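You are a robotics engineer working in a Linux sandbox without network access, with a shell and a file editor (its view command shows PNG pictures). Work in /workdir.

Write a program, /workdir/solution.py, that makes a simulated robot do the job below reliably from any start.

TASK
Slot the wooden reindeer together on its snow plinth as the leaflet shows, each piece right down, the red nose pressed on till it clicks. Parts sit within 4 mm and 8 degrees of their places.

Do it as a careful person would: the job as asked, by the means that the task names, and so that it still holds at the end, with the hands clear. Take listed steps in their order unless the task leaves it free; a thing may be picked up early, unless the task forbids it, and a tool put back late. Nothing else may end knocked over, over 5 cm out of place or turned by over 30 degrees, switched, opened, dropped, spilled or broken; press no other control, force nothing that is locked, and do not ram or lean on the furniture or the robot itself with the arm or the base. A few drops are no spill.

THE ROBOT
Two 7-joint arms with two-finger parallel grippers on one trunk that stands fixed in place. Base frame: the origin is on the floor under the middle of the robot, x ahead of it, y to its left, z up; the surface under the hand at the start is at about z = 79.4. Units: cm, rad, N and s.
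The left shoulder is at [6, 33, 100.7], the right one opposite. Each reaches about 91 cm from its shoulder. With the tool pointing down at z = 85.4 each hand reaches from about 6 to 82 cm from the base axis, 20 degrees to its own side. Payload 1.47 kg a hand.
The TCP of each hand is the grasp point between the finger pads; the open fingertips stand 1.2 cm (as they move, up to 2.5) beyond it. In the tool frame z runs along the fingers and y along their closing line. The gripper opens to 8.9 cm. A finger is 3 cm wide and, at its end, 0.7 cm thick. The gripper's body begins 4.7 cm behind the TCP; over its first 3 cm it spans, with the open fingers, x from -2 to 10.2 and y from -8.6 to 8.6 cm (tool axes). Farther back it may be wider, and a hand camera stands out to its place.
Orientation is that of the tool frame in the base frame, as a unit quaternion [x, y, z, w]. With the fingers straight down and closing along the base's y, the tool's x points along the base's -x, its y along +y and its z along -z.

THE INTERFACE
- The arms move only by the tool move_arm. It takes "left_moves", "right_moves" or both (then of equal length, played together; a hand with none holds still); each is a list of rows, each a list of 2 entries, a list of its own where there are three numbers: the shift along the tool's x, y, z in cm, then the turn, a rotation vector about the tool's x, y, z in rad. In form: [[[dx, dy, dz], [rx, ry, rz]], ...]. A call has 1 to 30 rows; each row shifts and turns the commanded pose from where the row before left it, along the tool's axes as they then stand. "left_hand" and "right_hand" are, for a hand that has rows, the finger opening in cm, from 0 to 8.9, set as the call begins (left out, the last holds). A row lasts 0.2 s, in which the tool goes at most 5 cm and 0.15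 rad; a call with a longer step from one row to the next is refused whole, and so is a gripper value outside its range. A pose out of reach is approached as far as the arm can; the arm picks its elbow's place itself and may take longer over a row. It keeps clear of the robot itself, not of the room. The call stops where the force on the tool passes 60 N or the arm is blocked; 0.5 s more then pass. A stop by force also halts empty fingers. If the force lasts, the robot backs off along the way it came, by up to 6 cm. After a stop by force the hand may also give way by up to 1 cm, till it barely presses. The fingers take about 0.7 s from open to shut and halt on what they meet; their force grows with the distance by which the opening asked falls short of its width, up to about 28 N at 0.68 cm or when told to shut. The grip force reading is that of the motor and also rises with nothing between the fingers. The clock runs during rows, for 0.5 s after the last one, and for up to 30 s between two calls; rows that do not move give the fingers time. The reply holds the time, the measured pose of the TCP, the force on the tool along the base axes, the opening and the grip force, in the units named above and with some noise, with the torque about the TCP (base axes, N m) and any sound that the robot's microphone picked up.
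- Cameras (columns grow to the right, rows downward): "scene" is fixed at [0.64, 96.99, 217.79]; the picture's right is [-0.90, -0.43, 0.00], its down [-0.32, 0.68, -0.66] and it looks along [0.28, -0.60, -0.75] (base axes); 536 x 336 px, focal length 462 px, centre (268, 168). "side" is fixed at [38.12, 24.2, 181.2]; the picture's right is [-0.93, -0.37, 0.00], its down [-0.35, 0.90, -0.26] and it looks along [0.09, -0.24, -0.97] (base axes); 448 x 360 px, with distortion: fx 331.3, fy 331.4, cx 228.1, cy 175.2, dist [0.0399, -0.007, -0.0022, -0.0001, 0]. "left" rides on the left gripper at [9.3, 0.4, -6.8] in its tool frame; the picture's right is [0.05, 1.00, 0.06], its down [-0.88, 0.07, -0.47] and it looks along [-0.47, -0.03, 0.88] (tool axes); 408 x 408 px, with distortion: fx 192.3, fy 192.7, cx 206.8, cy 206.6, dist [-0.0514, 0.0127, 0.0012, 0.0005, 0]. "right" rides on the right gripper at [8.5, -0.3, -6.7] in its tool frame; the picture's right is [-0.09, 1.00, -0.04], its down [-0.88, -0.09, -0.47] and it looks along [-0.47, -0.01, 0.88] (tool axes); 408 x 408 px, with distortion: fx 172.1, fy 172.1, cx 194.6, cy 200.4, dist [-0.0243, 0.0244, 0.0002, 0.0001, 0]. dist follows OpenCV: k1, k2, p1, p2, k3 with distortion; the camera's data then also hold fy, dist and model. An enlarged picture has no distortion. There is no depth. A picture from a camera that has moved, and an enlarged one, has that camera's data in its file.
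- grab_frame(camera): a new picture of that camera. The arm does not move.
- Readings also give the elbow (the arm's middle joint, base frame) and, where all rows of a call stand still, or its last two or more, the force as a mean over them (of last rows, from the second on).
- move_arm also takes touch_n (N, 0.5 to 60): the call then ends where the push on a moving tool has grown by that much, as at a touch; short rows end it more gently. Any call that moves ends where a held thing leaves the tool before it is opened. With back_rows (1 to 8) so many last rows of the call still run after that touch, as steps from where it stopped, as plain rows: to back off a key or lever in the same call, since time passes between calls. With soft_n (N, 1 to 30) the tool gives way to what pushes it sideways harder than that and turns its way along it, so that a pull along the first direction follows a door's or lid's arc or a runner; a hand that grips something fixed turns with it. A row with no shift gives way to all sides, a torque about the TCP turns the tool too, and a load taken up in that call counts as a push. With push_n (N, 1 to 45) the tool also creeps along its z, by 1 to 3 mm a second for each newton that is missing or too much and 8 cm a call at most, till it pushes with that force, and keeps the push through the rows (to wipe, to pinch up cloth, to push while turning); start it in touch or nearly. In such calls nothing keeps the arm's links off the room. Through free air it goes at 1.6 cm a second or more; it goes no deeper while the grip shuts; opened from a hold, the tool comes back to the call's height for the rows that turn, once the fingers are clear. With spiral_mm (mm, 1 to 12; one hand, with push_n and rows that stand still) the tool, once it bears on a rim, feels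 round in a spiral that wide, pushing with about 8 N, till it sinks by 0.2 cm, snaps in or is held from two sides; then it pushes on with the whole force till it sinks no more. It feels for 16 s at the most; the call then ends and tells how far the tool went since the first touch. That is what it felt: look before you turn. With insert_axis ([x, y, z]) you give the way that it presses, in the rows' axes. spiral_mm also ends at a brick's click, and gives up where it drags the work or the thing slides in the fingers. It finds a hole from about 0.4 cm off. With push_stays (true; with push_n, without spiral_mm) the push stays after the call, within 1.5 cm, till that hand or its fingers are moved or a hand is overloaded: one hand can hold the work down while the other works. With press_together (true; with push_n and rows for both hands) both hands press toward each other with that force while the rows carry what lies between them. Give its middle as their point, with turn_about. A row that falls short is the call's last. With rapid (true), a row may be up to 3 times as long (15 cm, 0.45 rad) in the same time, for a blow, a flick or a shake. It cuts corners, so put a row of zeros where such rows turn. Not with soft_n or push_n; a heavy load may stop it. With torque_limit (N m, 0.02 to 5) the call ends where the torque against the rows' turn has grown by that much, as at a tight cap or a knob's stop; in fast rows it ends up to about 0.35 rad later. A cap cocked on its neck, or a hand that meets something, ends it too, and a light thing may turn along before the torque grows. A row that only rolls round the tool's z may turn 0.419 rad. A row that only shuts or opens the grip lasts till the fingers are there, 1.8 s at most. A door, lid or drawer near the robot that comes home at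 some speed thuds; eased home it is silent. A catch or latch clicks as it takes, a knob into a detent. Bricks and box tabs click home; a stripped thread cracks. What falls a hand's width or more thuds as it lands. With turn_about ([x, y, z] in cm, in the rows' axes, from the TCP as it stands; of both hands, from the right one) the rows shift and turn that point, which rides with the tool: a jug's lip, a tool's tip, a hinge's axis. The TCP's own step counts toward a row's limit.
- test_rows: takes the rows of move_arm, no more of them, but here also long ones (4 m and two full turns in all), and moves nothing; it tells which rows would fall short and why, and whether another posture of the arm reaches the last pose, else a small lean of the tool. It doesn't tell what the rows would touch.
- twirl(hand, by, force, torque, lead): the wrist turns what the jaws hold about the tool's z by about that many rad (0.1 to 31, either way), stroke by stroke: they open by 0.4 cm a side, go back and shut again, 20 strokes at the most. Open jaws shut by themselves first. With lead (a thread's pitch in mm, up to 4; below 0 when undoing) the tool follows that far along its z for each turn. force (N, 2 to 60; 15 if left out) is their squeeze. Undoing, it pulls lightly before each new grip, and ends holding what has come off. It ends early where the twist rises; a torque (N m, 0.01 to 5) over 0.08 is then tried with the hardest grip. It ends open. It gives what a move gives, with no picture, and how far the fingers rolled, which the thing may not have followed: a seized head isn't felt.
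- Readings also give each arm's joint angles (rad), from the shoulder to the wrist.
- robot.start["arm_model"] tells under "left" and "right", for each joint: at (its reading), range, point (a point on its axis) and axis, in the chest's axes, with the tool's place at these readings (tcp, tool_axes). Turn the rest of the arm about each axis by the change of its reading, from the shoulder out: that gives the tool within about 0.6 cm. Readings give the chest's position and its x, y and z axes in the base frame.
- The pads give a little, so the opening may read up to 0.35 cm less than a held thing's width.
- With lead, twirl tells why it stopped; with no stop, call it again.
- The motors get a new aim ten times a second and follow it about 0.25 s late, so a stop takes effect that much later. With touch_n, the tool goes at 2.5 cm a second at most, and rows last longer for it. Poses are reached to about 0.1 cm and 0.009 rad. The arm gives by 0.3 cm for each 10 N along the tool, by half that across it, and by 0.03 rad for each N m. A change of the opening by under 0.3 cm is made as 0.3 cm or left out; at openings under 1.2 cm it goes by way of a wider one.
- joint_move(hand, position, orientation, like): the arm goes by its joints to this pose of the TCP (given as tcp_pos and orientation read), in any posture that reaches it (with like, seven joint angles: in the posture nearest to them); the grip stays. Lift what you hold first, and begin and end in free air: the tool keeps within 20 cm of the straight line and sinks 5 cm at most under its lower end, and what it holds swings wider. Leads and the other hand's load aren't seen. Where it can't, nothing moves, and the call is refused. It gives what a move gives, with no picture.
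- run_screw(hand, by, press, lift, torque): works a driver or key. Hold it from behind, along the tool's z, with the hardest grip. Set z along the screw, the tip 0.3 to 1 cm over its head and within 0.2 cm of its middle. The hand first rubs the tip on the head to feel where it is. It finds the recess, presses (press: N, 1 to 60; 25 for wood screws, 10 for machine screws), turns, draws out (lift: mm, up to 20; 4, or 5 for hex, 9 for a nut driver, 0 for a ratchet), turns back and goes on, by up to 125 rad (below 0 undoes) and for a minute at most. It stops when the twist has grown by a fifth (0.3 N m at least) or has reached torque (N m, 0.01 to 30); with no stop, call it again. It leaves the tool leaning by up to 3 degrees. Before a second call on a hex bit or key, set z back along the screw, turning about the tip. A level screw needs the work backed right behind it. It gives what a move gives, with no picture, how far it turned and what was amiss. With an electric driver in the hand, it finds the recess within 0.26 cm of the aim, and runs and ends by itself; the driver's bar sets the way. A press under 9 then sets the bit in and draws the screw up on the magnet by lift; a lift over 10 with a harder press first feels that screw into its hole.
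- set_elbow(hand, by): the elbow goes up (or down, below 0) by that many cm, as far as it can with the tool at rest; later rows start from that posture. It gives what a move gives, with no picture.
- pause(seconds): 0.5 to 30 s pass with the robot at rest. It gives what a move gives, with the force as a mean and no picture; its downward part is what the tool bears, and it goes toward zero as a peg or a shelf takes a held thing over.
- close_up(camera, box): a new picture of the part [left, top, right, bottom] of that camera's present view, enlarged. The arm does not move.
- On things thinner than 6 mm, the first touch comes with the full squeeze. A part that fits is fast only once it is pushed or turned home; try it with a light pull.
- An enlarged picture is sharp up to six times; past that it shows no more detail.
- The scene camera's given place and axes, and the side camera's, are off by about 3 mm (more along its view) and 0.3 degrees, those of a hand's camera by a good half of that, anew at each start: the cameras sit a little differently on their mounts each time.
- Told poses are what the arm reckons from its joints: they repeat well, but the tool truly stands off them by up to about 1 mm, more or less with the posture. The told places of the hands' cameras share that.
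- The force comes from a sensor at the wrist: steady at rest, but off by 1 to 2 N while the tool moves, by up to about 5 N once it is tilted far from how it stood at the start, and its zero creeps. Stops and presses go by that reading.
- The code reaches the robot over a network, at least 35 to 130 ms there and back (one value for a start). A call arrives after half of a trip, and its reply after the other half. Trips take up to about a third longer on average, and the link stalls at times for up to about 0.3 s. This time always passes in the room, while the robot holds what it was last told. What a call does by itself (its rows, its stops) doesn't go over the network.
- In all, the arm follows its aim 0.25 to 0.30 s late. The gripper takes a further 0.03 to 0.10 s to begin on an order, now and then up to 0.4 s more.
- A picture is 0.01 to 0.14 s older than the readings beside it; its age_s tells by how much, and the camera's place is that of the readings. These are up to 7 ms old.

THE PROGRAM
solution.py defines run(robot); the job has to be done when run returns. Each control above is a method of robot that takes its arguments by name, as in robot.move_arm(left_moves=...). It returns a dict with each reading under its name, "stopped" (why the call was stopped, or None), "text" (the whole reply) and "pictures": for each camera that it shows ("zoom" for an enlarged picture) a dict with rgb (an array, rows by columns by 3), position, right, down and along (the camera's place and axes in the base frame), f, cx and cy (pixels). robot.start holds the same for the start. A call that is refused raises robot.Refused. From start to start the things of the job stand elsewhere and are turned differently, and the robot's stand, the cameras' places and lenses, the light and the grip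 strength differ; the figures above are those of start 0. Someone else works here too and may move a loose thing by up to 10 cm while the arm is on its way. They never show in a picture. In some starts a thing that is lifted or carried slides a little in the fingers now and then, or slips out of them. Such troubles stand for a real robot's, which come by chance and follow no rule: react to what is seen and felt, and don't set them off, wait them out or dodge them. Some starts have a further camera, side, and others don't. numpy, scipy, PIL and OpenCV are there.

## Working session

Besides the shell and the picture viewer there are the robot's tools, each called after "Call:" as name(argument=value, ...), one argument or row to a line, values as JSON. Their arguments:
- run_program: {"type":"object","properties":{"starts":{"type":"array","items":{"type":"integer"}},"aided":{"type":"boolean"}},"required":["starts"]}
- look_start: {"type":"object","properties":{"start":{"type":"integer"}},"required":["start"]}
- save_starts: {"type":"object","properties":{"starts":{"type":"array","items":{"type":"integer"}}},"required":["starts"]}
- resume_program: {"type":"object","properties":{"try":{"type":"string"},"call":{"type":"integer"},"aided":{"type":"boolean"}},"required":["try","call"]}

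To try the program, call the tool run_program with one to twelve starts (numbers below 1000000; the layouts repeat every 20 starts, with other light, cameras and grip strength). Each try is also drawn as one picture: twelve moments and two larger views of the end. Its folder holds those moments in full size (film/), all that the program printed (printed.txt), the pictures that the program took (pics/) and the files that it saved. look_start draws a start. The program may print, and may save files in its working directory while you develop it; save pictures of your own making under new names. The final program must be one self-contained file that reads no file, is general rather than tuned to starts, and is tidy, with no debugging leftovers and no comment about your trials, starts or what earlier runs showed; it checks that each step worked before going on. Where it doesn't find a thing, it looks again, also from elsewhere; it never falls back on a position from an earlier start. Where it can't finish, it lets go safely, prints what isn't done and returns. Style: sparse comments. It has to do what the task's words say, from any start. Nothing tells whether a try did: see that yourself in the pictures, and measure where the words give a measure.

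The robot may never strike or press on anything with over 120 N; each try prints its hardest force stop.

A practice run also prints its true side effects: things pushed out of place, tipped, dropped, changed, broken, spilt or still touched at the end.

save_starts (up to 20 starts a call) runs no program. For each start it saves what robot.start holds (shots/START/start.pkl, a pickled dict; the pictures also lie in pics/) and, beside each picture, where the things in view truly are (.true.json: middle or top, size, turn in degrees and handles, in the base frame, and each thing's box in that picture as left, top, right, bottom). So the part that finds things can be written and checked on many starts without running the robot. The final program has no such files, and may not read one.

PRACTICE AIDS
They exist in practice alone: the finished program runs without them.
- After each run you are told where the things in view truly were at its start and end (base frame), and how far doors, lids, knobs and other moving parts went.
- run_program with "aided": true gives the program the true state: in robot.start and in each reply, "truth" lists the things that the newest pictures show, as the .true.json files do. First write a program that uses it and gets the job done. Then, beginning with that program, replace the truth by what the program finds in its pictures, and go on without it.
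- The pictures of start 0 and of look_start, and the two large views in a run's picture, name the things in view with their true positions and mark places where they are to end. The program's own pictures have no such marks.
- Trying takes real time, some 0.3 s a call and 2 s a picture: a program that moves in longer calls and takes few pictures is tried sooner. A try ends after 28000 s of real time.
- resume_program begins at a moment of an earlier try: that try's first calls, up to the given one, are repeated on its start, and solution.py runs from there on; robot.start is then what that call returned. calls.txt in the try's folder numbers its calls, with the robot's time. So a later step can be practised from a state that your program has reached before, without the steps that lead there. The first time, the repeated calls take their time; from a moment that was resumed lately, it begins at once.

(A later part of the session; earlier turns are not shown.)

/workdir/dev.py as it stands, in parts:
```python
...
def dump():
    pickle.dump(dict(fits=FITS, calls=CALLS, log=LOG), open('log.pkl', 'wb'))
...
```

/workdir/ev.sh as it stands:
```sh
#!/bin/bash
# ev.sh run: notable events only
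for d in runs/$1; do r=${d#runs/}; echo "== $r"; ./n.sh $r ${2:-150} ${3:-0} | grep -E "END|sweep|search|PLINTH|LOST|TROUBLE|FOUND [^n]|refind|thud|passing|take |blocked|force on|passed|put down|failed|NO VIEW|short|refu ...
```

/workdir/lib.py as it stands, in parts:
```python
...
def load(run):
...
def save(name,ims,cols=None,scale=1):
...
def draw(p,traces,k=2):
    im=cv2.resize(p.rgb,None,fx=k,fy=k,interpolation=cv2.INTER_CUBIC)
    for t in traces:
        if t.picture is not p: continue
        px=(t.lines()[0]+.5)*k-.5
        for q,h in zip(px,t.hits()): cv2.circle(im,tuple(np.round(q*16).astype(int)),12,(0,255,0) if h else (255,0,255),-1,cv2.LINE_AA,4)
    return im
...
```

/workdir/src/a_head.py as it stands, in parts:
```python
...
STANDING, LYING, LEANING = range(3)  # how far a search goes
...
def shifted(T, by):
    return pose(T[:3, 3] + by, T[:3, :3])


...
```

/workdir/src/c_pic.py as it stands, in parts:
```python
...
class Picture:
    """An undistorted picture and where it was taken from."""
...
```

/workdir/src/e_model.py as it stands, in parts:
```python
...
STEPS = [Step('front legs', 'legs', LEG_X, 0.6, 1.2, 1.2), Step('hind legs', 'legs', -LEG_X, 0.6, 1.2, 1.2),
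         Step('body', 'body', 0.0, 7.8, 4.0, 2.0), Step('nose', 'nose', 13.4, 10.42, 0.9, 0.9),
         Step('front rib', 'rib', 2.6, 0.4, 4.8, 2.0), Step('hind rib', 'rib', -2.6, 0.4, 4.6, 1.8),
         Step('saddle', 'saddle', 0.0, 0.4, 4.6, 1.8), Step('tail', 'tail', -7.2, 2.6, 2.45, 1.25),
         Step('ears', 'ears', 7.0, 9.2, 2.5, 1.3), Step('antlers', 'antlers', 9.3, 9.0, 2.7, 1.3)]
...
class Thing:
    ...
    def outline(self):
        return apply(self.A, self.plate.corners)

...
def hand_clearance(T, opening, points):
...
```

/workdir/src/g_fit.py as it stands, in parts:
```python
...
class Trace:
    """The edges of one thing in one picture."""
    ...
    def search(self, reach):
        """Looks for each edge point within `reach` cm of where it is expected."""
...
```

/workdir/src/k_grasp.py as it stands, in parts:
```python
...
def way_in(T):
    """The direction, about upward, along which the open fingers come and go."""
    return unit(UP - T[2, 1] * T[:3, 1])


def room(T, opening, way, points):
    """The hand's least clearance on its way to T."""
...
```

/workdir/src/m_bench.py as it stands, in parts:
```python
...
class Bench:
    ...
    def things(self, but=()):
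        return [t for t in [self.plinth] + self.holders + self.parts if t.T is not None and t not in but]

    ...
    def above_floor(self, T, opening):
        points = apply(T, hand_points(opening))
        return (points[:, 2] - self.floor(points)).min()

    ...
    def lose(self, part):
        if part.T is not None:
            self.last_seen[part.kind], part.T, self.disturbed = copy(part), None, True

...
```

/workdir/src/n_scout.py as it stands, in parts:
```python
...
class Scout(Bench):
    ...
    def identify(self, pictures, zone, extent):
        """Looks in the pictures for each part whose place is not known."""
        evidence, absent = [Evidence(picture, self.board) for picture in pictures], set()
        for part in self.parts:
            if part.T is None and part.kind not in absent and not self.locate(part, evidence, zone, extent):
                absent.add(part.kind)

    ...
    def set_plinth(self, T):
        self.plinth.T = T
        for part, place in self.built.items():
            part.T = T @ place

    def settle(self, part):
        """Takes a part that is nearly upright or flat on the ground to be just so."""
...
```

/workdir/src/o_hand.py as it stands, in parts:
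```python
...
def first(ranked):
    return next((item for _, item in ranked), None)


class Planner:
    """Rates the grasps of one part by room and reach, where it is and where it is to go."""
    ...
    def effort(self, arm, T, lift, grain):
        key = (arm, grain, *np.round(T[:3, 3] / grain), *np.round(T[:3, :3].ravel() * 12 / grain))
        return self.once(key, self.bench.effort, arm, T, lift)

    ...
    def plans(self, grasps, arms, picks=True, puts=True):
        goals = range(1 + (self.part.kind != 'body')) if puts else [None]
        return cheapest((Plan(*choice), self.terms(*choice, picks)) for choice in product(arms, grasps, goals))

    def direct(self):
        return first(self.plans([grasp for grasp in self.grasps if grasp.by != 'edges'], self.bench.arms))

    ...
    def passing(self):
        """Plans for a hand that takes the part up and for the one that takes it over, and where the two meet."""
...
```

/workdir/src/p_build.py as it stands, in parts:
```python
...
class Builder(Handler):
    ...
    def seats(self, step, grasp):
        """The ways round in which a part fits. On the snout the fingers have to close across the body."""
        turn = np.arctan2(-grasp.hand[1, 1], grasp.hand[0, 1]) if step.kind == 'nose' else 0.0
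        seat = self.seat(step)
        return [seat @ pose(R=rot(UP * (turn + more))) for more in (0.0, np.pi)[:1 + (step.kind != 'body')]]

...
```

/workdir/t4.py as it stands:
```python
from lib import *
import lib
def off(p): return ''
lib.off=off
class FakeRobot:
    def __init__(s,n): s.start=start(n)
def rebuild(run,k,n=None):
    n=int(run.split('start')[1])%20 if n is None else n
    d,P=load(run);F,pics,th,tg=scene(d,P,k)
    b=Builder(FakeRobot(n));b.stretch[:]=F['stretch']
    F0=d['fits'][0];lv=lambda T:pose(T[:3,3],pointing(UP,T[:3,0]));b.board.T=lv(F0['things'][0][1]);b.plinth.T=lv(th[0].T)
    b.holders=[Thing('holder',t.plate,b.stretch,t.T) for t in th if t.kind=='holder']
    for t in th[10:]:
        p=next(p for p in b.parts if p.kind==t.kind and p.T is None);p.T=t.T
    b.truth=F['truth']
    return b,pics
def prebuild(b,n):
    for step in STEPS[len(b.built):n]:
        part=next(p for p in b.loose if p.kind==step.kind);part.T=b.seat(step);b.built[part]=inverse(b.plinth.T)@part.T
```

```bash
cd /workdir && cat src/c_pic.py src/m_bench.py && ./ev.sh '045*' 200 | head -30; grep -n "pick ears" -A12 runs/045_start209/notes.txt | cut -c1-220; cat runs/044_start209/pics/612_zoom.json
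```

```text
# ---------------------------------------------------------------- pictures

def camera_pose(data):
    return pose(data['position'], pointing(np.array(data['along']), np.array(data['right'])))


class Picture:
    """An undistorted picture and where it was taken from."""

    def __init__(self, data, arm=None):
        self.f, self.centre = data['f'], np.array([data['cx'], data['cy']]) - 0.5
        self.rgb = np.ascontiguousarray(data['rgb'], np.uint8)
        if data.get('dist') is not None:
            K = np.array([[self.f, 0, self.centre[0]], [0, self.f, self.centre[1]], [0, 0, 1]])
            lens = K.copy()
            lens[1, 1] = data.get('fy', self.f)
            self.rgb = cv2.undistort(self.rgb, lens, np.array(data['dist'], float), None, K)
        self.size = np.array(self.rgb.shape[1::-1])
        self.smooth = cv2.GaussianBlur(self.rgb.astype(np.float32), (0, 0), 0.6)
        self.told, self.offset = camera_pose(data), np.zeros(3)
        self.arm = arm
        self.hands = [(a.T.copy(), a.width) for a in (arm, arm.other)] if arm else []

    @property
    def T(self):
        return shifted(self.told @ self.arm.correction if self.arm else self.told, self.offset)

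    def project(self, points):
        T = self.T
        seen = (points - T[:3, 3]) @ T[:3, :3]
        return seen[..., :2] / np.maximum(seen[..., 2:], 0.5) * self.f + self.centre

    def rays(self, pixels):
        pixels = (np.asarray(pixels, float) - self.centre) / self.f
        return np.concatenate([pixels, np.ones_like(pixels[..., :1])], -1) @ self.T[:3, :3].T

    def on_level(self, pixels, z):
        rays, eye = self.rays(pixels), self.T[:3, 3]
        return eye + rays * (z - eye[2]) / np.minimum(rays[..., 2:], -1e-3)

    def inside(self, pixels, border=0):
        return ((pixels >= border) & (pixels <= self.size - 1 - border)).all(-1)


# ---------------------------------------------------------------- getting about

class Bench:
    """What is known of the workplace, and how the hands get about in it."""

    def __init__(self, robot):
        NOW['b'] = self  #D
        self.robot = robot
        self.left, self.right = self.arms = Arm(robot, 'left'), Arm(robot, 'right')
        self.left.other, self.right.other = self.right, self.left
        self.stretch = np.ones(2)
        plates = make_plates()
        self.board = Thing('board', plates['board'], self.stretch)
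        self.plinth = Thing('plinth', plates['plinth'], self.stretch)
        self.parts = [Thing(kind, plates[kind], self.stretch) for kind in SEARCH_ORDER]
        self.holders, self.last_seen, self.tried, self.disturbed = [], {}, set(), False
        self.built = {}  # part: its pose on the plinth, in the order of the steps
        self.held = {}  # arm: part and grasp
        self.caught = {}  # the same for a nose that has slipped, and may ride behind the pads until they open

    @property
    def level(self):
        return self.board.T[2, 3]

    @property
    def carried(self):
        return [part for part, _ in self.held.values()]

    @property
    def loose(self):
        return [part for part in self.parts if part not in [*self.built, *self.carried]]

    def things(self, but=()):
        return [t for t in [self.plinth] + self.holders + self.parts if t.T is not None and t not in but]

    def leaflet(self):
        u, high = (v.ravel() for v in np.meshgrid(np.arange(-38, 39, 1.5), np.arange(0, 30, 1.5)))
        return self.board.at(np.c_[u, 12.5 + 0.5 * high, high])

    def floor(self, points):
        """The height of the table, the board or the plinth under the points."""
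        u, v, _ = (apply(inverse(self.board.T), points) / self.stretch[0]).T
        off_board = (u < BOARD[0]) | (u > BOARD[1]) | (v < BOARD[2]) | (v > BOARD[3])
        u, v, _ = (apply(inverse(self.plinth.T), points) / self.stretch[0] / self.plinth.plate.high).T
        return self.level + self.stretch[1] * (PLINTH_HIGH * (np.hypot(u, v) < 1) - BOARD_THICK * off_board)

    def obstacles(self, but=()):
        """Points on all that a hand could meet. What a part may lie on is given a little low, to be come near."""
        low = np.vstack([self.board.cloud(), self.plinth.cloud()] + [thing.cloud() for thing in self.holders])
        parts = [part.cloud() for part in self.parts if part.T is not None and part not in but]
        peg = self.board.at(PEG + np.array(list(product((-0.25, 0.25), (-0.25, 0.25), (0, -0.5)))))
        return np.vstack([self.leaflet(), low - 0.17 * UP, peg] + parts)

    def above_floor(self, T, opening):
        points = apply(T, hand_points(opening))
        return (points[:, 2] - self.floor(points)).min()

    def cells(self, points):
        return tuple(np.clip(np.round(apply(inverse(self.board.T), points)[:, :2]).astype(int) + 80, 0, 159).T)

    def skyline(self):
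        """Heights to stay above, cm by cm. Loose parts get a wide berth, since someone may move them."""
        total = np.full((160, 160), self.level + 12 * any(part.T is None for part in self.parts), np.float32)
        for things, berth in (([], 1), (self.things(self.carried), 3), (self.things([*self.carried, *self.built]), 9)):
            points = np.vstack([thing.cloud() for thing in things]) if things else self.leaflet()
            heights = np.zeros_like(total)
            np.maximum.at(heights, self.cells(points), points[:, 2])
            disc = cv2.getStructuringElement(cv2.MORPH_ELLIPSE, (2 * berth + 1,) * 2)
            total = np.maximum(total, cv2.dilate(heights, disc))
        return total

    def bulk(self, arm):
        """Points on the hand and its load, in the tool's axes."""
        if arm in self.held:
            return np.vstack([hand_points(arm.width), apply(inverse(arm.T), self.held[arm][0].outline())])
        return np.vstack([hand_points(0.0), hand_points(OPEN)])

    def cruise(self, arm, start, goal, skyline):
        """The height of the TCP at which the hand and its load clear everything between two poses."""
        distance, angle = apart(start, goal)
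        points, height = self.bulk(arm), 0.0
        for share in np.linspace(0, 1, 1 + int(np.ceil(distance / 2 + angle / 0.15))):
            T = between(start, goal, share)
            places = apply(T, points)
            height = max(height, (skyline[self.cells(places)] - places[:, 2]).max() + T[2, 3])
        return height + 2.0

    def go(self, arm, *goals, step=4.0, **options):
        """A straight move that keeps track of the load, and is gentler with one."""
        reply = arm.move(*goals, step=min(step, 2.5) if arm in self.held else step, **options)
        self.follow()
        return reply

    def follow(self):
        for arm, (part, grasp) in list(self.held.items()):
            part.T = arm.T @ inverse(grasp.hand)
            if 0.3 < arm.width < grasp.width - 0.6:
                arm.grip(0.0)
            if arm.width <= 0.3 < grasp.width:
                del self.held[arm]
                if part.kind == 'nose':
                    self.caught[arm] = (copy(part), grasp._replace(width=0.0))
                raise self.lost(part, 'slipped out of the fingers')

    def lose(self, part):
        if part.T is not None:
            self.last_seen[part.kind], part.T, self.disturbed = copy(part), None, True

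    def lost(self, part, why):
        note('LOST', part.kind, why, apply(inverse(self.board.T), part.middle))  #D
        self.lose(part)
        return Lost('the %s %s' % (part.kind, why))

    def gap(self, arm, q, others):
        """The least distance between this arm and the other one in any of its given postures."""
        if q is None:
            return -np.inf
        a, radii = arm.chain.spheres(q)
        return min(((cdist(a, b) - radii[:, None] - radii).min() for b, _ in map(arm.other.chain.spheres, others)),
                   default=np.inf)

    def effort(self, arm, T, lift, cant=CANT):
        """How awkward a pose and the lift from it are; infinite where the forearm would not keep off things."""
        q, cost = arm.chain.posture(arm.chain.eased(T, cant))
        if q is None:
            return np.inf
        middles = arm.chain.spheres(q)[0][:8]
        if middles[:, 2].min() < self.level + 9 or cdist(middles, self.obstacles(self.carried)[::5]).min() < 7.5:
            return np.inf
        return (cost + arm.chain.posture(arm.chain.eased(shifted(T, UP * lift), cant))[1]) / 2

    def park(self, arm, route=(), berth=3.0):
        """Takes a hand aside, as far as is needed to give the other arm's route this berth."""
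        spots = [pose([x, y * arm.out, self.level + 27], pointing(-UP, heading(np.pi + turn * arm.out)))
                 for x, y, turn in ((36, 36, 0.7), (34, 54, 0.9), (22, 68, 1.3))]
        gaps = [min(berth, self.gap(arm, arm.chain.posture(T)[0], route)) for T in spots]
        return self.travel(arm, spots[np.argmax(gaps)])

    def drawn_in(self, arm, T):
        """T, or the nearest pose that is in reach."""
        inward = unit((arm.chain.shoulder - T[:3, 3]) * [1, 1, 0])
        poses = [arm.chain.eased(shifted(T, inward * back), 0.25, 68.5) for back in range(0, 20, 3)]
        return next((T for T in poses if arm.chain.posture(T)[0] is not None), T)

    def glide(self, arm, goal, **options):
        goals = [arm.halfway(arm.T, goal), goal]
        if arm.reaches(*goals):
            self.go(arm, *goals, **options)
        return arm.is_at(goal)

    def jump(self, arm, goal, skyline):
        """Goes by the joints, unless the hand would sweep through something on that way."""
        q = arm.chain.posture(goal)[0]
        if q is None:
            return False
        lowest = min(arm.T[2, 3], goal[2, 3]) - SAG
        sweep = [raised(arm.chain.forward(angles)[0], lowest) for angles in np.linspace(arm.q, q, 16)]
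        if any(T[2, 3] < self.cruise(arm, T, T, skyline) - 1.5 for T in sweep):
            note('sweep', arm.side, min(T[2, 3] - self.cruise(arm, T, T, skyline) for T in sweep), arm.q, q)  #D
            return False
        there = arm.jump(goal, q)
        self.follow()
        return there

    def swing(self, arm, goal, skyline, **options):
        """Crosses by the joints, above all that stands on the board, since the hand strays and sags on the way."""
        top = max(self.level + 12, *(thing.outline()[:, 2].max() for thing in self.things(self.carried)))
        hang = max(-(self.bulk(arm) @ T[2, :3]).min() for T in (arm.T, goal))
        for height in top + hang + SAG + np.array([1.5, 7.0]):
            up, down = ([self.drawn_in(arm, raised(T, z)) for z in np.linspace(T[2, 3], height, 3)[1:]]
                        for T in (arm.T, goal))
            if apart(arm.T, up[1])[0] > 0.3:
                self.go(arm, *up)
            if self.jump(arm, down[1], skyline):
                self.go(arm, down[0], goal, **options)
                break
        return arm.is_at(goal)

    def make_way(self, arm, route, berth):
        """Sends the other hand aside, unless it is at work."""
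        if not arm.other.busy:
            was_busy, arm.busy = arm.busy, True
            self.park(arm.other, route, berth)
            arm.busy = was_busy

    def travel(self, arm, goal, opening=None, rest=0):
        """Up, across and down to goal. Tells whether the hand got there."""
        skyline, middle = self.skyline(), arm.halfway(arm.T, goal)
        height = max(self.cruise(arm, arm.T, middle, skyline), self.cruise(arm, middle, goal, skyline))
        start, end = (self.drawn_in(arm, raised(T, height)) if T[2, 3] < height else T for T in (arm.T, goal))
        q, final = (arm.chain.posture(T)[0] for T in (end, goal))
        if q is None or final is None:
            note('travel: no posture', arm.side, goal[:3, 3], goal[:3, 2], height)  #D
            return False
        route = [arm.q, *arm.chain.postures(start, end, 4), final]
        gaps = [self.gap(arm, angles, [arm.other.q]) for angles in route]
        if min(gaps) < min(1.0, gaps[0] - 1) or gaps[-1] < 0:
            note('crowded', arm.side)  #D
            self.make_way(arm, route, 3.0)
        arm.watching = False
        if apart(start, arm.T)[0] > 0.3:
            self.go(arm, self.over(arm, arm.T, height), start)
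        options = dict(opening=opening, rest=rest if end is goal else 0)
        bent_back = arm.q[5] < -0.3 and q[5] > 0.3
        straight = arm in self.held or np.abs(q - arm.q).max() < 2.2 and not bent_back
        if not (straight and self.glide(arm, end, **options) or self.swing(arm, end, skyline, **options)):
            self.make_way(arm, route, 10.0)
            if not (self.glide(arm, end, **options) or self.swing(arm, end, skyline, **options)):
                note('travel failed', arm.side, arm.q, q)  #D
                return False
        for _ in range(2):
            # near full stretch the elbow has to be just right
            if final[3] < 1.1 and np.abs(q - arm.q).max() > 0.25:
                note('elbow', arm.side, arm.q, q)  #D
                if not arm.is_at(end):
                    self.go(arm, self.over(arm, arm.T, height), end)
                if not self.jump(arm, end, skyline):
                    self.swing(arm, end, skyline)
            if apart(arm.T, goal)[0] > 0.3:
                if self.go(arm, self.over(arm, goal, height), goal, step=3.0, rest=rest)['stopped']:
                    break
            if apart(arm.T, goal)[0] > 0.4: note('travel short', arm.side, *apart(arm.T, goal), arm.q, final)  #D
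            if arm.is_at(goal):
                return True
        return False

    @staticmethod
    def over(arm, T, height):
        """The pose through which a hand leaves or comes to T on its way at this height."""
        rise = np.clip(height - T[2, 3], 0, 7)
        return arm.chain.eased(shifted(T, UP * rise), 0.017 * rise, 69.5)

    def reach(self, arm, goal, opening=None):
        if not self.travel(arm, goal, opening, rest=2):
            arm.failures += 1
            raise Trouble('the %s hand did not get to where it was needed' % arm.side)

    def vantage(self, arm, points, eye, skyline, others=()):
        """A tool pose that has the camera at eye and the points in view, or None."""
        sight, best = unit(points.mean(0) - eye), (np.inf, None)
        limit = 0.94 * min(arm.lens['rgb'].shape[:2]) / 2 / arm.lens['f']
        for turn in (0.0, 0.5, -0.4, 1.0, -0.8, 1.5):
            upright = pointing(-UP, heading(np.pi + arm.out * turn))
            axis = upright @ unit([-0.35, 0, 1])
            swing = unit(np.cross(axis, sight)) * np.arccos(np.clip(axis @ sight, -1, 1))
            for share in (0.0, 0.35, 0.7, 1.0):
                R = rot(swing * share) @ upright
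                T = pose(eye - R @ arm.mount[:3, 3], R)
                seen = apply(inverse(T @ arm.mount), points)
                lost = (np.abs(seen[:, :2]).max(1) > limit * seen[:, 2]) | hand_hides(T, OPEN, eye, points)
                cost = 6 * lost.mean() + 0.15 * abs(turn) + 0.1 * share
                if lost.mean() > 0.25 or cost + 0.1 > best[0] or T[2, 3] < self.cruise(arm, T, T, skyline):
                    continue
                q, effort = arm.chain.posture(T)
                if cost + effort < best[0] and self.gap(arm, q, others) > 3:
                    best = (cost + effort, T)
        return best[1]

    def view_from(self, arm, points, eyes, others=()):
        """Brings the camera to the first of the eyes that it can take."""
        skyline = self.skyline()
        for eye in eyes:
            T = self.vantage(arm, points, eye, skyline, others)
            if T is not None and self.travel(arm, T, OPEN, rest=2):
                note('view', arm.side, [e is eye for e in eyes].index(True), apply(inverse(self.board.T), eye), T[:3, 2], arm.q)  #D
                return True
        note('NO VIEW', arm.side)  #D
        return False

    def look_from(self, arm, points, eye):
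        """A picture from a place in the board's axes, or from as near to it as is comfortable."""
        eye, easy = self.board.at(eye), arm.chain.shoulder * [0, 0.6, 0] + [34, 0, self.level + 36]
        self.view_from(arm, points, [eye + share * (easy - eye) for share in (0.0, 0.2, 0.45, 0.7, 1.0)])
        return arm.look(points, 0.8)

    def watch(self, arm, points, others=(), sides=(0.8, 1.0, 0.6, 0.35)):
        """Sets this hand's camera low and aslant to the reindeer, to see the points."""
        ways = [far * np.array([-arm.out * np.sin(side) * np.cos(high), -np.cos(side) * np.cos(high), np.sin(high)])
                for high in (0.35, 0.5, 0.65, 0.8) for side in sides for far in (27, 32)]
        eyes = [points.mean(0) + self.board.T[:3, :3] @ way for way in ways]
        arm.watching = self.view_from(arm, points, eyes, others)


== 045_start209
 255.0 sweep right -2.12 [-.43 1.38 1.87 .78 -.74 1.69 -1.22] [-.25 .89 .59 .8 .45 1.61 -1.65]
 315.6 ! right move_arm [-1.9 .1 3.4] heard: snap | stops so far: 1 | row 4 right hand: the arm was blocked; the commanded pose is now the measured one
 360.7 ! left move_arm [-1.2 0 -.8] heard: thud | stops so far: 1 | row 5 left hand: the held thing left the tool; the commanded pose is now the measured one
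 360.7 LOST rib slipped out of the fingers [-17.6 -5.12 24.24]
 360.7 TROUBLE the rib slipped out of the fingers
 381.5 FOUND rib .98 [-25.78 -7.93 .27] y [.01 -.01 1.] z [-.44 -.9 -.] true [.03 .01 -.06] 90
 381.5 search rib [-28.56 -4.56 -16.82 7.18] #55 cpu 41 s 302 MB
 428.4 passing 3.42 3
 454.6 LOST rib slipped out of the fingers [-8.82 -13.25 11.02]
 454.6 TROUBLE the rib slipped out of the fingers
 478.4 FOUND rib .95 [-11.2 -14.71 .29] y [0 -.02 1.] z [.47 -.88 -.01] true [.01 .04 -.04] 90
 478.4 search rib [-20.3 3.7 -24.47 -.47] #75 cpu 59 s 302 MB
 478.4 passing 3.06 1
 517.4 take left tip [-2.33 0 1.95] [. 0 -1.] [-4.74 -14.29 13.28] [-.07 .7 -.71]
 546.4 refused it found no way there; nothing moved
 761.2 END cpu 79 s 302 MB
240: 663.1 pick ears right faces 1.44 tip [-2.11  0.    1.53] [ 0. -1.  0.] [ 0.25  0.   -0.97] z [ 0.09 -0.23 -0.97]
241- 672.2 confirm ears #102 0.91 [102] [ 0.03  0.05  0.   -0.03  0.05  0.06]
242- 676.5 grip 0.64 0.64 [-0.1 -0.5 -0.4] [ 0.02 -0.02  0.01]
243- 678.0 confirm plinth #103 0.99 [323] [ 0.04  0.09  0.01  0.16 -0.11  0.35]
244- 684.1   support #104 [(205, 0.94), (218, 0.98)] [array([ 0.06,  0.08,  0.04, -0.03,  0.08,  0.83])] [-0.03 -0.   -0.04]
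245- 684.1   piece ears #105 0.95 [-0.03 -0.01 -0.01  0.   -0.08 -0.  ] 0 [(62, 0.94), (112, 0.96)] ('true', array([ 0.02, -0.03, -0.04]), 1)
246- 686.1   support #106 [(215, 0.93), (189, 0.98)] [array([ 0.  ,  0.02,  0.03, -0.02,  0.08, -0.04])] [-0.02  0.   -0.04]
247- 686.1   piece ears #107 0.96 [ 0.04 -0.   -0.01  0.    0.11  0.  ] 0 [(65, 0.91), (113, 0.98)] ('true', array([-0.03, -0.06, -0.03]), 0)
248- 693.6    ! right move_arm [-0.2 -0.4  1.2] stops so far: 1 | stopped in row 8 (right hand): touch
249- 693.6 down [0.11 0.   0.01] [ 0.06  0.1   0.    0.03 -0.31  0.02]
250- 696.8   support #108 [(205, 0.91), (184, 0.96)] [array([ 0.01,  0.  ,  0.03, -0.04,  0.06,  0.12])] [-0.02  0.   -0.03]
251- 696.8   piece ears #109 0.96 [-0.05 -0.11  0.02 -0.06  0.37  0.21] 0 [(100, 0.94), (155, 0.97)] ('true', array([-0.01,  0.02, -0.04]), 0)
252- 696.8 SEATED ears 0.01 0.03 0.11
{"position": [55.43, -30.05, 117.72], "right": [0.4759, 0.8787, -0.0364], "down": [0.8019, -0.4165, 0.4281], "along": [0.3611, -0.233, -0.903], "f": 278.8, "cx": 201.4, "cy": 338.3, "age_s": 0.078}
```

```bash
cd /workdir && cat src/b_arm.py | sed -n 1,192p; cat > t9.py <<'E'
from t4 import *
import json
from PIL import Image
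b,_=rebuild('045_start209',102)
prebuild(b,8)
print([ (p.kind) for p in b.loose])
def pic(run,n,arm):
    d=json.load(open(f'runs/{run}/pics/{n}.json'));d['rgb']=np.array(Image.open(f'runs/{run}/pics/{n}.png').convert('RGB'))
    p=Picture(d)
    return p
pics=[pic('044_start209',n,b.right) for n in ('612_zoom','615_zoom','619_zoom')]
ears=next(p for p in b.parts if p.kind=='ears')
b.lose(ears)
b.identify(pics,(20,44,-24,0),LEANING)
print(ears.T, ears.middle, ears.outline()[:,2].min()-b.level)
out=[]
for p in pics:
    tr=[t for t in(Trace(p,x,b.things()) for x in [ears]+b.holders) if t.count]
    for t in tr:t.search(.1)
    out.append(draw(p,tr,1.5))
save('v/a.png',out)
b.settle(ears)
print(ears.T, ears.middle, ears.outline()[:,2].min()-b.level)
pickle.dump(ears.T,open('v/ears.pkl','wb'))
E
python3 t9.py
```

```text
# ---------------------------------------------------------------- arms

class Chain:
    """Kinematics of one arm, used to choose postures."""

    def __init__(self, start, side):
        model = start['arm_model'][side]
        self.chest = pose(start['chest position'], np.array(start['chest axes']).T)
        self.at, self.range = np.array(model['at']), np.array(model['range'])
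        self.points, self.axes = np.array(model['point']), unit(model['axis'])
        axes = np.array(model['tool_axes'])
        self.tool = pose(model['tcp'], pointing(axes[2], axes[0]))
        self.out = 1 if side == 'left' else -1
        self.shoulder = apply(self.chest, self.points[0])

    def forward(self, q):
        T, points, axes = self.chest, [], []
        for point, axis, angle in zip(self.points, self.axes, q - self.at):
            points.append(apply(T, point))
            axes.append(T[:3, :3] @ axis)
            R = rot(axis * angle)
            T = T @ pose(point - R @ point, R)
        return T @ self.tool, np.array(points), np.array(axes)

    def solve(self, goal, q, swing):
        """Joint angles near q that reach goal with the elbow swung outward by about `swing`."""
        for _ in range(40):
            T, points, axes = self.forward(q)
            error = np.r_[(goal[:3, 3] - T[:3, 3]) / 30, rotvec(goal @ inverse(T)),
                          0.3 * (-self.out * np.sin(swing) - axes[3, 2])]
            if np.abs(error).max() < 5e-4:
                return q
            J = np.zeros((7, 7))
            J[:3], J[3:6] = np.cross(axes, T[:3, 3] - points).T / 30, axes.T
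            J[6, :3] = 0.3 * np.cross(axes[:3], axes[3])[:, 2]
            step = J.T @ np.linalg.solve(J @ J.T + 2e-4 * np.eye(7), error)
            q = q + step * min(1.0, 0.4 / np.abs(step).max())
        return None

    def posture(self, goal):
        """The most comfortable posture for goal and its cost, or (None, inf)."""
        wrist = goal[:3, 3] - 25 * goal[:3, 2] - self.shoulder
        inward = -self.out * np.arctan2(wrist[1], wrist[0])
        best = (None, np.inf)
        if np.linalg.norm(wrist) > 72.5:
            return best
        for bend in ((-0.5, 1.4), (-1.9, 1.0), (1.2, 1.0))[:1 if goal[2, 2] < -0.85 else 3]:
            seed = np.array([inward - 0.9, 0.6, 1.0, 1.8, *bend, 0.0])
            seed[6] = -self.out * rotvec(inverse(self.forward(seed)[0]) @ goal)[2]
            for swing in (0.45, 0.8, 0.1):
                q = self.solve(goal, seed, swing)
                if q is None:
                    continue
                q[::2] = (q[::2] + np.pi) % (2 * np.pi) - np.pi
                margin = np.minimum(q - self.range[:, 0], self.range[:, 1] - q)
                margin[3] = min(2.9 - q[3], q[3] - 0.55)
                cost = 0.3 * abs(swing - 0.45) + 3 * (np.clip(0.5 - margin, 0, None) ** 2).sum() \
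                    + max(0.0, 0.5 - abs(q[5]))
                if margin.min() > 0.1 and cost < best[1]:
                    best = (q, cost)
                if best[1] < 0.2:
                    return best
        return best

    def eased(self, T, most, reach=71.0):
        """T, with the fingers leaning outward by up to `most` where the arm would be at full stretch."""
        wrist = T[:3, 3] - 25 * T[:3, 2] - self.shoulder
        lean = np.clip((np.linalg.norm(wrist) - reach) / 25, 0, most)
        return pose(T[:3, 3], rot(lean * unit(np.cross(T[:3, 2], wrist))) @ T[:3, :3])

    def postures(self, start, goal, count):
        found = (self.posture(between(start, goal, share))[0] for share in np.linspace(0, 1, count + 1)[1:])
        return [q for q in found if q is not None]

    def spheres(self, q):
        """The forearm and the hand as spheres: middles and radii."""
        T, points, _ = self.forward(q)
        wrist = T[:3, 3] - 23 * T[:3, 2]
        middles = np.vstack([np.linspace(points[3], points[4], 7), wrist,
                             apply(T, [[0, 0, -14], [0, 0, -6], [9.5, 0, -8], [0, 0, 0]])])
        return middles, np.r_[np.full(9, 5.5), 7.0, 3.5, 3.5]


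class Arm:
    def __init__(self, robot, side):
        self.robot, self.side = robot, side
        self.chain = Chain(robot.start, side)
        self.out = self.chain.out
        self.other, self.busy, self.watching = None, False, False
        self.clicks = self.failures = 0
        self.read(robot.start)
        self.lens = robot.start['pictures'][side]
        self.mount = inverse(self.T) @ camera_pose(self.lens)
        self.correction = np.eye(4)

    def read(self, reply):
        key = self.side + '_'
        self.T = pose(reply[key + 'tcp_pos'], Rotation.from_quat(reply[key + 'orientation']).as_matrix())
        self.force = np.array(reply[key + 'force'], float)
        self.width = reply[key + 'gripper_width']
        self.q = np.array(reply[key + 'joint angles'], float)

    def call(self, control, **arguments):
        try:
            reply = getattr(self.robot, control)(**arguments)
        except self.robot.Refused as refusal:
            note('refused', refusal)  #D
            raise Trouble('the %s arm refused a move' % self.side) from refusal
        self.read(reply)
        self.other.read(reply)
        self.clicks += bool(re.search('heard:.*(snap|click)', reply['text']))
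        heard(self, control, arguments, reply)  #D
        return reply

    def rows_to(self, goals, step, turn):
        rows, T = [], self.T
        for goal in goals:
            way, twist = goal[:3, 3] - T[:3, 3], rotvec(inverse(T) @ goal)
            n = max(1, int(np.ceil(max(np.linalg.norm(way) / step, np.linalg.norm(twist) / turn))))
            for i in range(n):
                R = T[:3, :3] @ rot(twist * i / n)
                rows.append([(R.T @ way / n).tolist(), (twist / n).tolist()])
            T = goal
        return rows

    def play(self, rows, opening=None, **options):
        if opening is not None:
            options[self.side + '_hand'] = float(opening)
        for i in range(0, len(rows), 30):
            reply = self.call('move_arm', **{self.side + '_moves': rows[i:i + 30]}, **options)
            if reply['stopped']:
                break
        return reply

    def move(self, *goals, step=4.0, turn=0.13, rest=0, **options):
        return self.play(self.rows_to(goals, step, turn) + [STILL] * rest, **options)

    def grip(self, opening):
        return self.play([STILL] * 2, opening)

    def push(self, home, force, **options):
        """Presses on with this force and stays over `home`, from which the load bends the arm away."""
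        back = (0.8 * (home[:3, 3] - self.T[:3, 3]) + 0.01 * self.force) * [1, 1, 0]
        self.play([[(back @ self.T[:3, :3]).tolist(), STILL[1]]] + [STILL] * 3, push_n=force, **options)

    def halfway(self, start, goal):
        """The pose between two, turned the way round that the wrist can go."""
        middle, q = between(start, goal, 0.5), self.chain.posture(goal)[0]
        if q is not None and abs(q[6] - self.q[6]) > 1.5:
            facing = self.chain.forward((q + self.q) / 2)[0][:3, 0]
            middle[:3, :3] = pointing(start[:3, 2] + goal[:3, 2], facing)
        return middle

    def reaches(self, *goals):
        reply = self.robot.test_rows(**{self.side + '_moves': self.rows_to(goals, 100, 3.2)})
        if 'short' in reply['text']: note('test', self.side, reply['text'][:330])  #D
        return 'short' not in reply['text']

    def jump(self, goal, q):
        """Goes to goal by the joints, in a posture like q. Tells whether it got there."""
        with suppress(Trouble):
            self.call('joint_move', hand=self.side, position=goal[:3, 3].tolist(), like=q.tolist(),
                      orientation=Rotation.from_matrix(goal[:3, :3]).as_quat().tolist())
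        return self.is_at(goal)

    def is_at(self, goal):
        distance, angle = apart(self.T, goal)
        return distance < 0.9 and angle < 0.15

    @property
    def eye(self):
        return self.T @ self.mount @ self.correction

    def look(self, points=None, margin=0.0):
        """A picture from this hand's camera, enlarged to the given points."""
        if points is None:
            data = self.robot.grab_frame(camera=self.side)['pictures'][self.side]
        else:
            seen = apply(inverse(self.eye), points)
            depth = np.maximum(seen[:, 2:], 1.0)
            pixels = seen[:, :2] / depth * self.lens['f'] + [self.lens['cx'], self.lens['cy']]
            size = np.array(self.lens['rgb'].shape[1::-1])
            low, high = np.clip(pixels.min(0), 0, size), np.clip(pixels.max(0), 0, size)
            half = (high - low).max() / 2 + margin * self.lens['f'] / depth.mean()
            half = np.clip(half, size.min() / 12, size.min() / 2 - 2)
            middle = np.clip((low + high) / 2, half, size - half)
            box = [int(round(v)) for v in (*(middle - half), *(middle + half))]
            data = self.robot.close_up(camera=self.side, box=box)['pictures']['zoom']
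        return keep(Picture(data, self))  #D
        return Picture(data, self)


['antlers', 'ears']
FOUND ears 0.9063136456211812 [ 28.304 -13.891   2.255] y [ 0.142 -0.99   0.   ] z [-0.701 -0.1    0.706] 
[[ -0.263  -0.928  -0.264  58.956]
 [  0.655  -0.372   0.657 -31.199]
 [ -0.708   0.      0.706  80.768]
 [  0.      0.      0.      1.   ]] [ 58.487 -30.031  82.023] -0.06856081881609555
[[ -0.263  -0.928  -0.264  58.956]
 [  0.655  -0.372   0.657 -31.199]
 [ -0.708   0.      0.706  80.837]
 [  0.      0.      0.      1.   ]] [ 58.487 -30.031  82.091] 0.0
```

View /workdir/v/a.png

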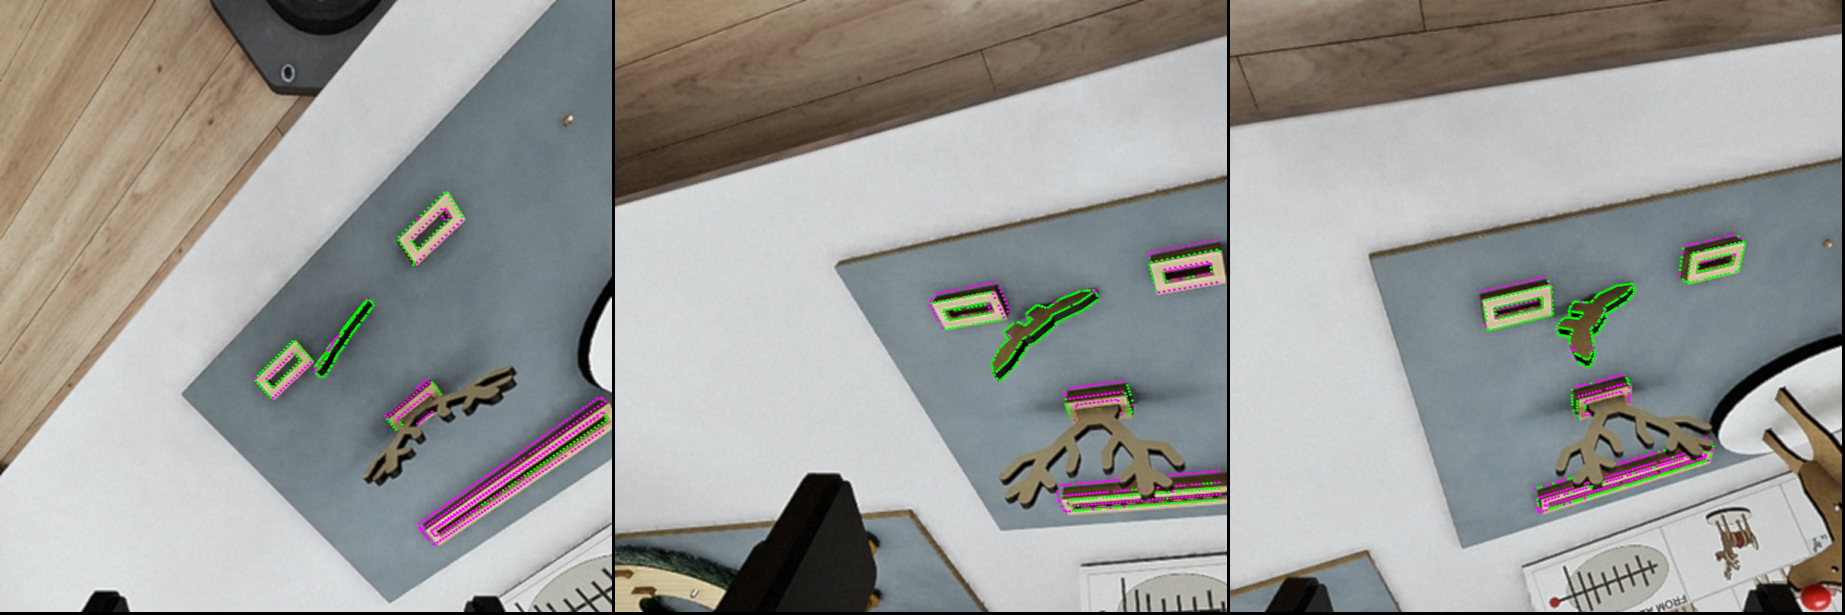

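```bash
cd /workdir && cat > t10.py <<'E'
from t4 import *
from collections import Counter
b,_=rebuild('045_start209',102)
prebuild(b,8)
b.set_plinth(shifted(b.plinth.T,[2.4,-2.4,0]))
ears=next(p for p in b.parts if p.kind=='ears')
ears.T=pickle.load(open('v/ears.pkl','rb'))
step=STEPS[8]
pl=Planner(b,ears,lambda g:b.seats(step,g))
print(len(pl.grasps))
t=time.time()
c=Counter()
for g in pl.grasps[::7]:
    T=ears.T@g.hand
    c[(b.above_floor(T,g.width)>=-0.05, hand_clearance(T,g.wide,pl.own)>=0.12, room(T,g.wide,way_in(T),pl.others)>0.15, b.effort(b.right,T,2.5)<np.inf)]+=1
print(c,time.time()-t)
t=time.time();p=pl.direct();print(p,time.time()-t)
t=time.time();p=pl.passing();print(p,time.time()-t)
t=time.time();p=first(pl.plans(pl.grasps,b.arms,puts=False));print(p,time.time()-t)
E
python3 t10.py
```

```text
1350
Counter({(np.True_, np.True_, np.True_, np.True_): 103, (np.False_, np.True_, np.False_, np.True_): 78, (np.True_, np.True_, np.False_, np.True_): 10, (np.False_, np.False_, np.False_, np.True_): 2}) 2.0418472290039062
Plan(arm=<lib.Arm object at 0x7f41b1448190>, grasp=Grasp(cost=np.float64(1.198398602819081), by='faces', hand=array([[ 0.969,  0.   ,  0.247, -2.751],
       [ 0.   , -1.   ,  0.   , -0.   ],
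       [ 0.247,  0.   , -0.969,  2.689],
       [ 0.   ,  0.   ,  0.   ,  1.   ]]), width=np.float64(0.6375792808692756), wide=2.0, loose=1.3), goal=0) 2.0502655506134033
passing 3.053454514567143 1
(Plan(arm=<lib.Arm object at 0x7f41b1448190>, grasp=Grasp(cost=np.float64(1.2165265427454293), by='faces', hand=array([[-0.878, -0.   ,  0.479, -2.485],
       [-0.   ,  1.   ,  0.   , -0.   ],
       [-0.479,  0.   , -0.878,  3.158],
       [ 0.   ,  0.   ,  0.   ,  1.   ]]), width=np.float64(0.6375792808692756), wide=2.0, loose=1.3), goal=None), Plan(arm=<lib.Arm object at 0x7f41b1e05160>, grasp=Grasp(cost=np.float64(1.6852813264952964), by='faces', hand=array([[ 0.697,  0.   , -0.717,  3.507],
       [ 0.   , -1.   ,  0.   ,  0.   ],
       [-0.717, -0.   , -0.697,  2.477],
       [ 0.   ,  0.   ,  0.   ,  1.   ]]), width=np.float64(0.6375792808692756), wide=2.0, loose=1.3), goal=1), array([[ 0.015, -0.995,  0.099, 51.067],
       [ 0.989,  0.   , -0.149,  1.654],
       [ 0.149,  0.1  ,  0.984, 83.72 ],
       [ 0.   ,  0.   ,  0.   ,  1.   ]])) 3.7315335273742676
Plan(arm=<lib.Arm object at 0x7f41b1448190>, grasp=Grasp(cost=np.float64(0.6127667704091515), by='faces', hand=array([[-1.   ,  0.   ,  0.   , -0.333],
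       [-0.   ,  1.   ,  0.   , -0.   ],
       [ 0.   ,  0.   , -1.   ,  2.743],
       [ 0.   ,  0.   ,  0.   ,  1.   ]]), width=np.float64(0.6375792808692756), wide=2.0, loose=1.3), goal=None) 0.05804920196533203
```

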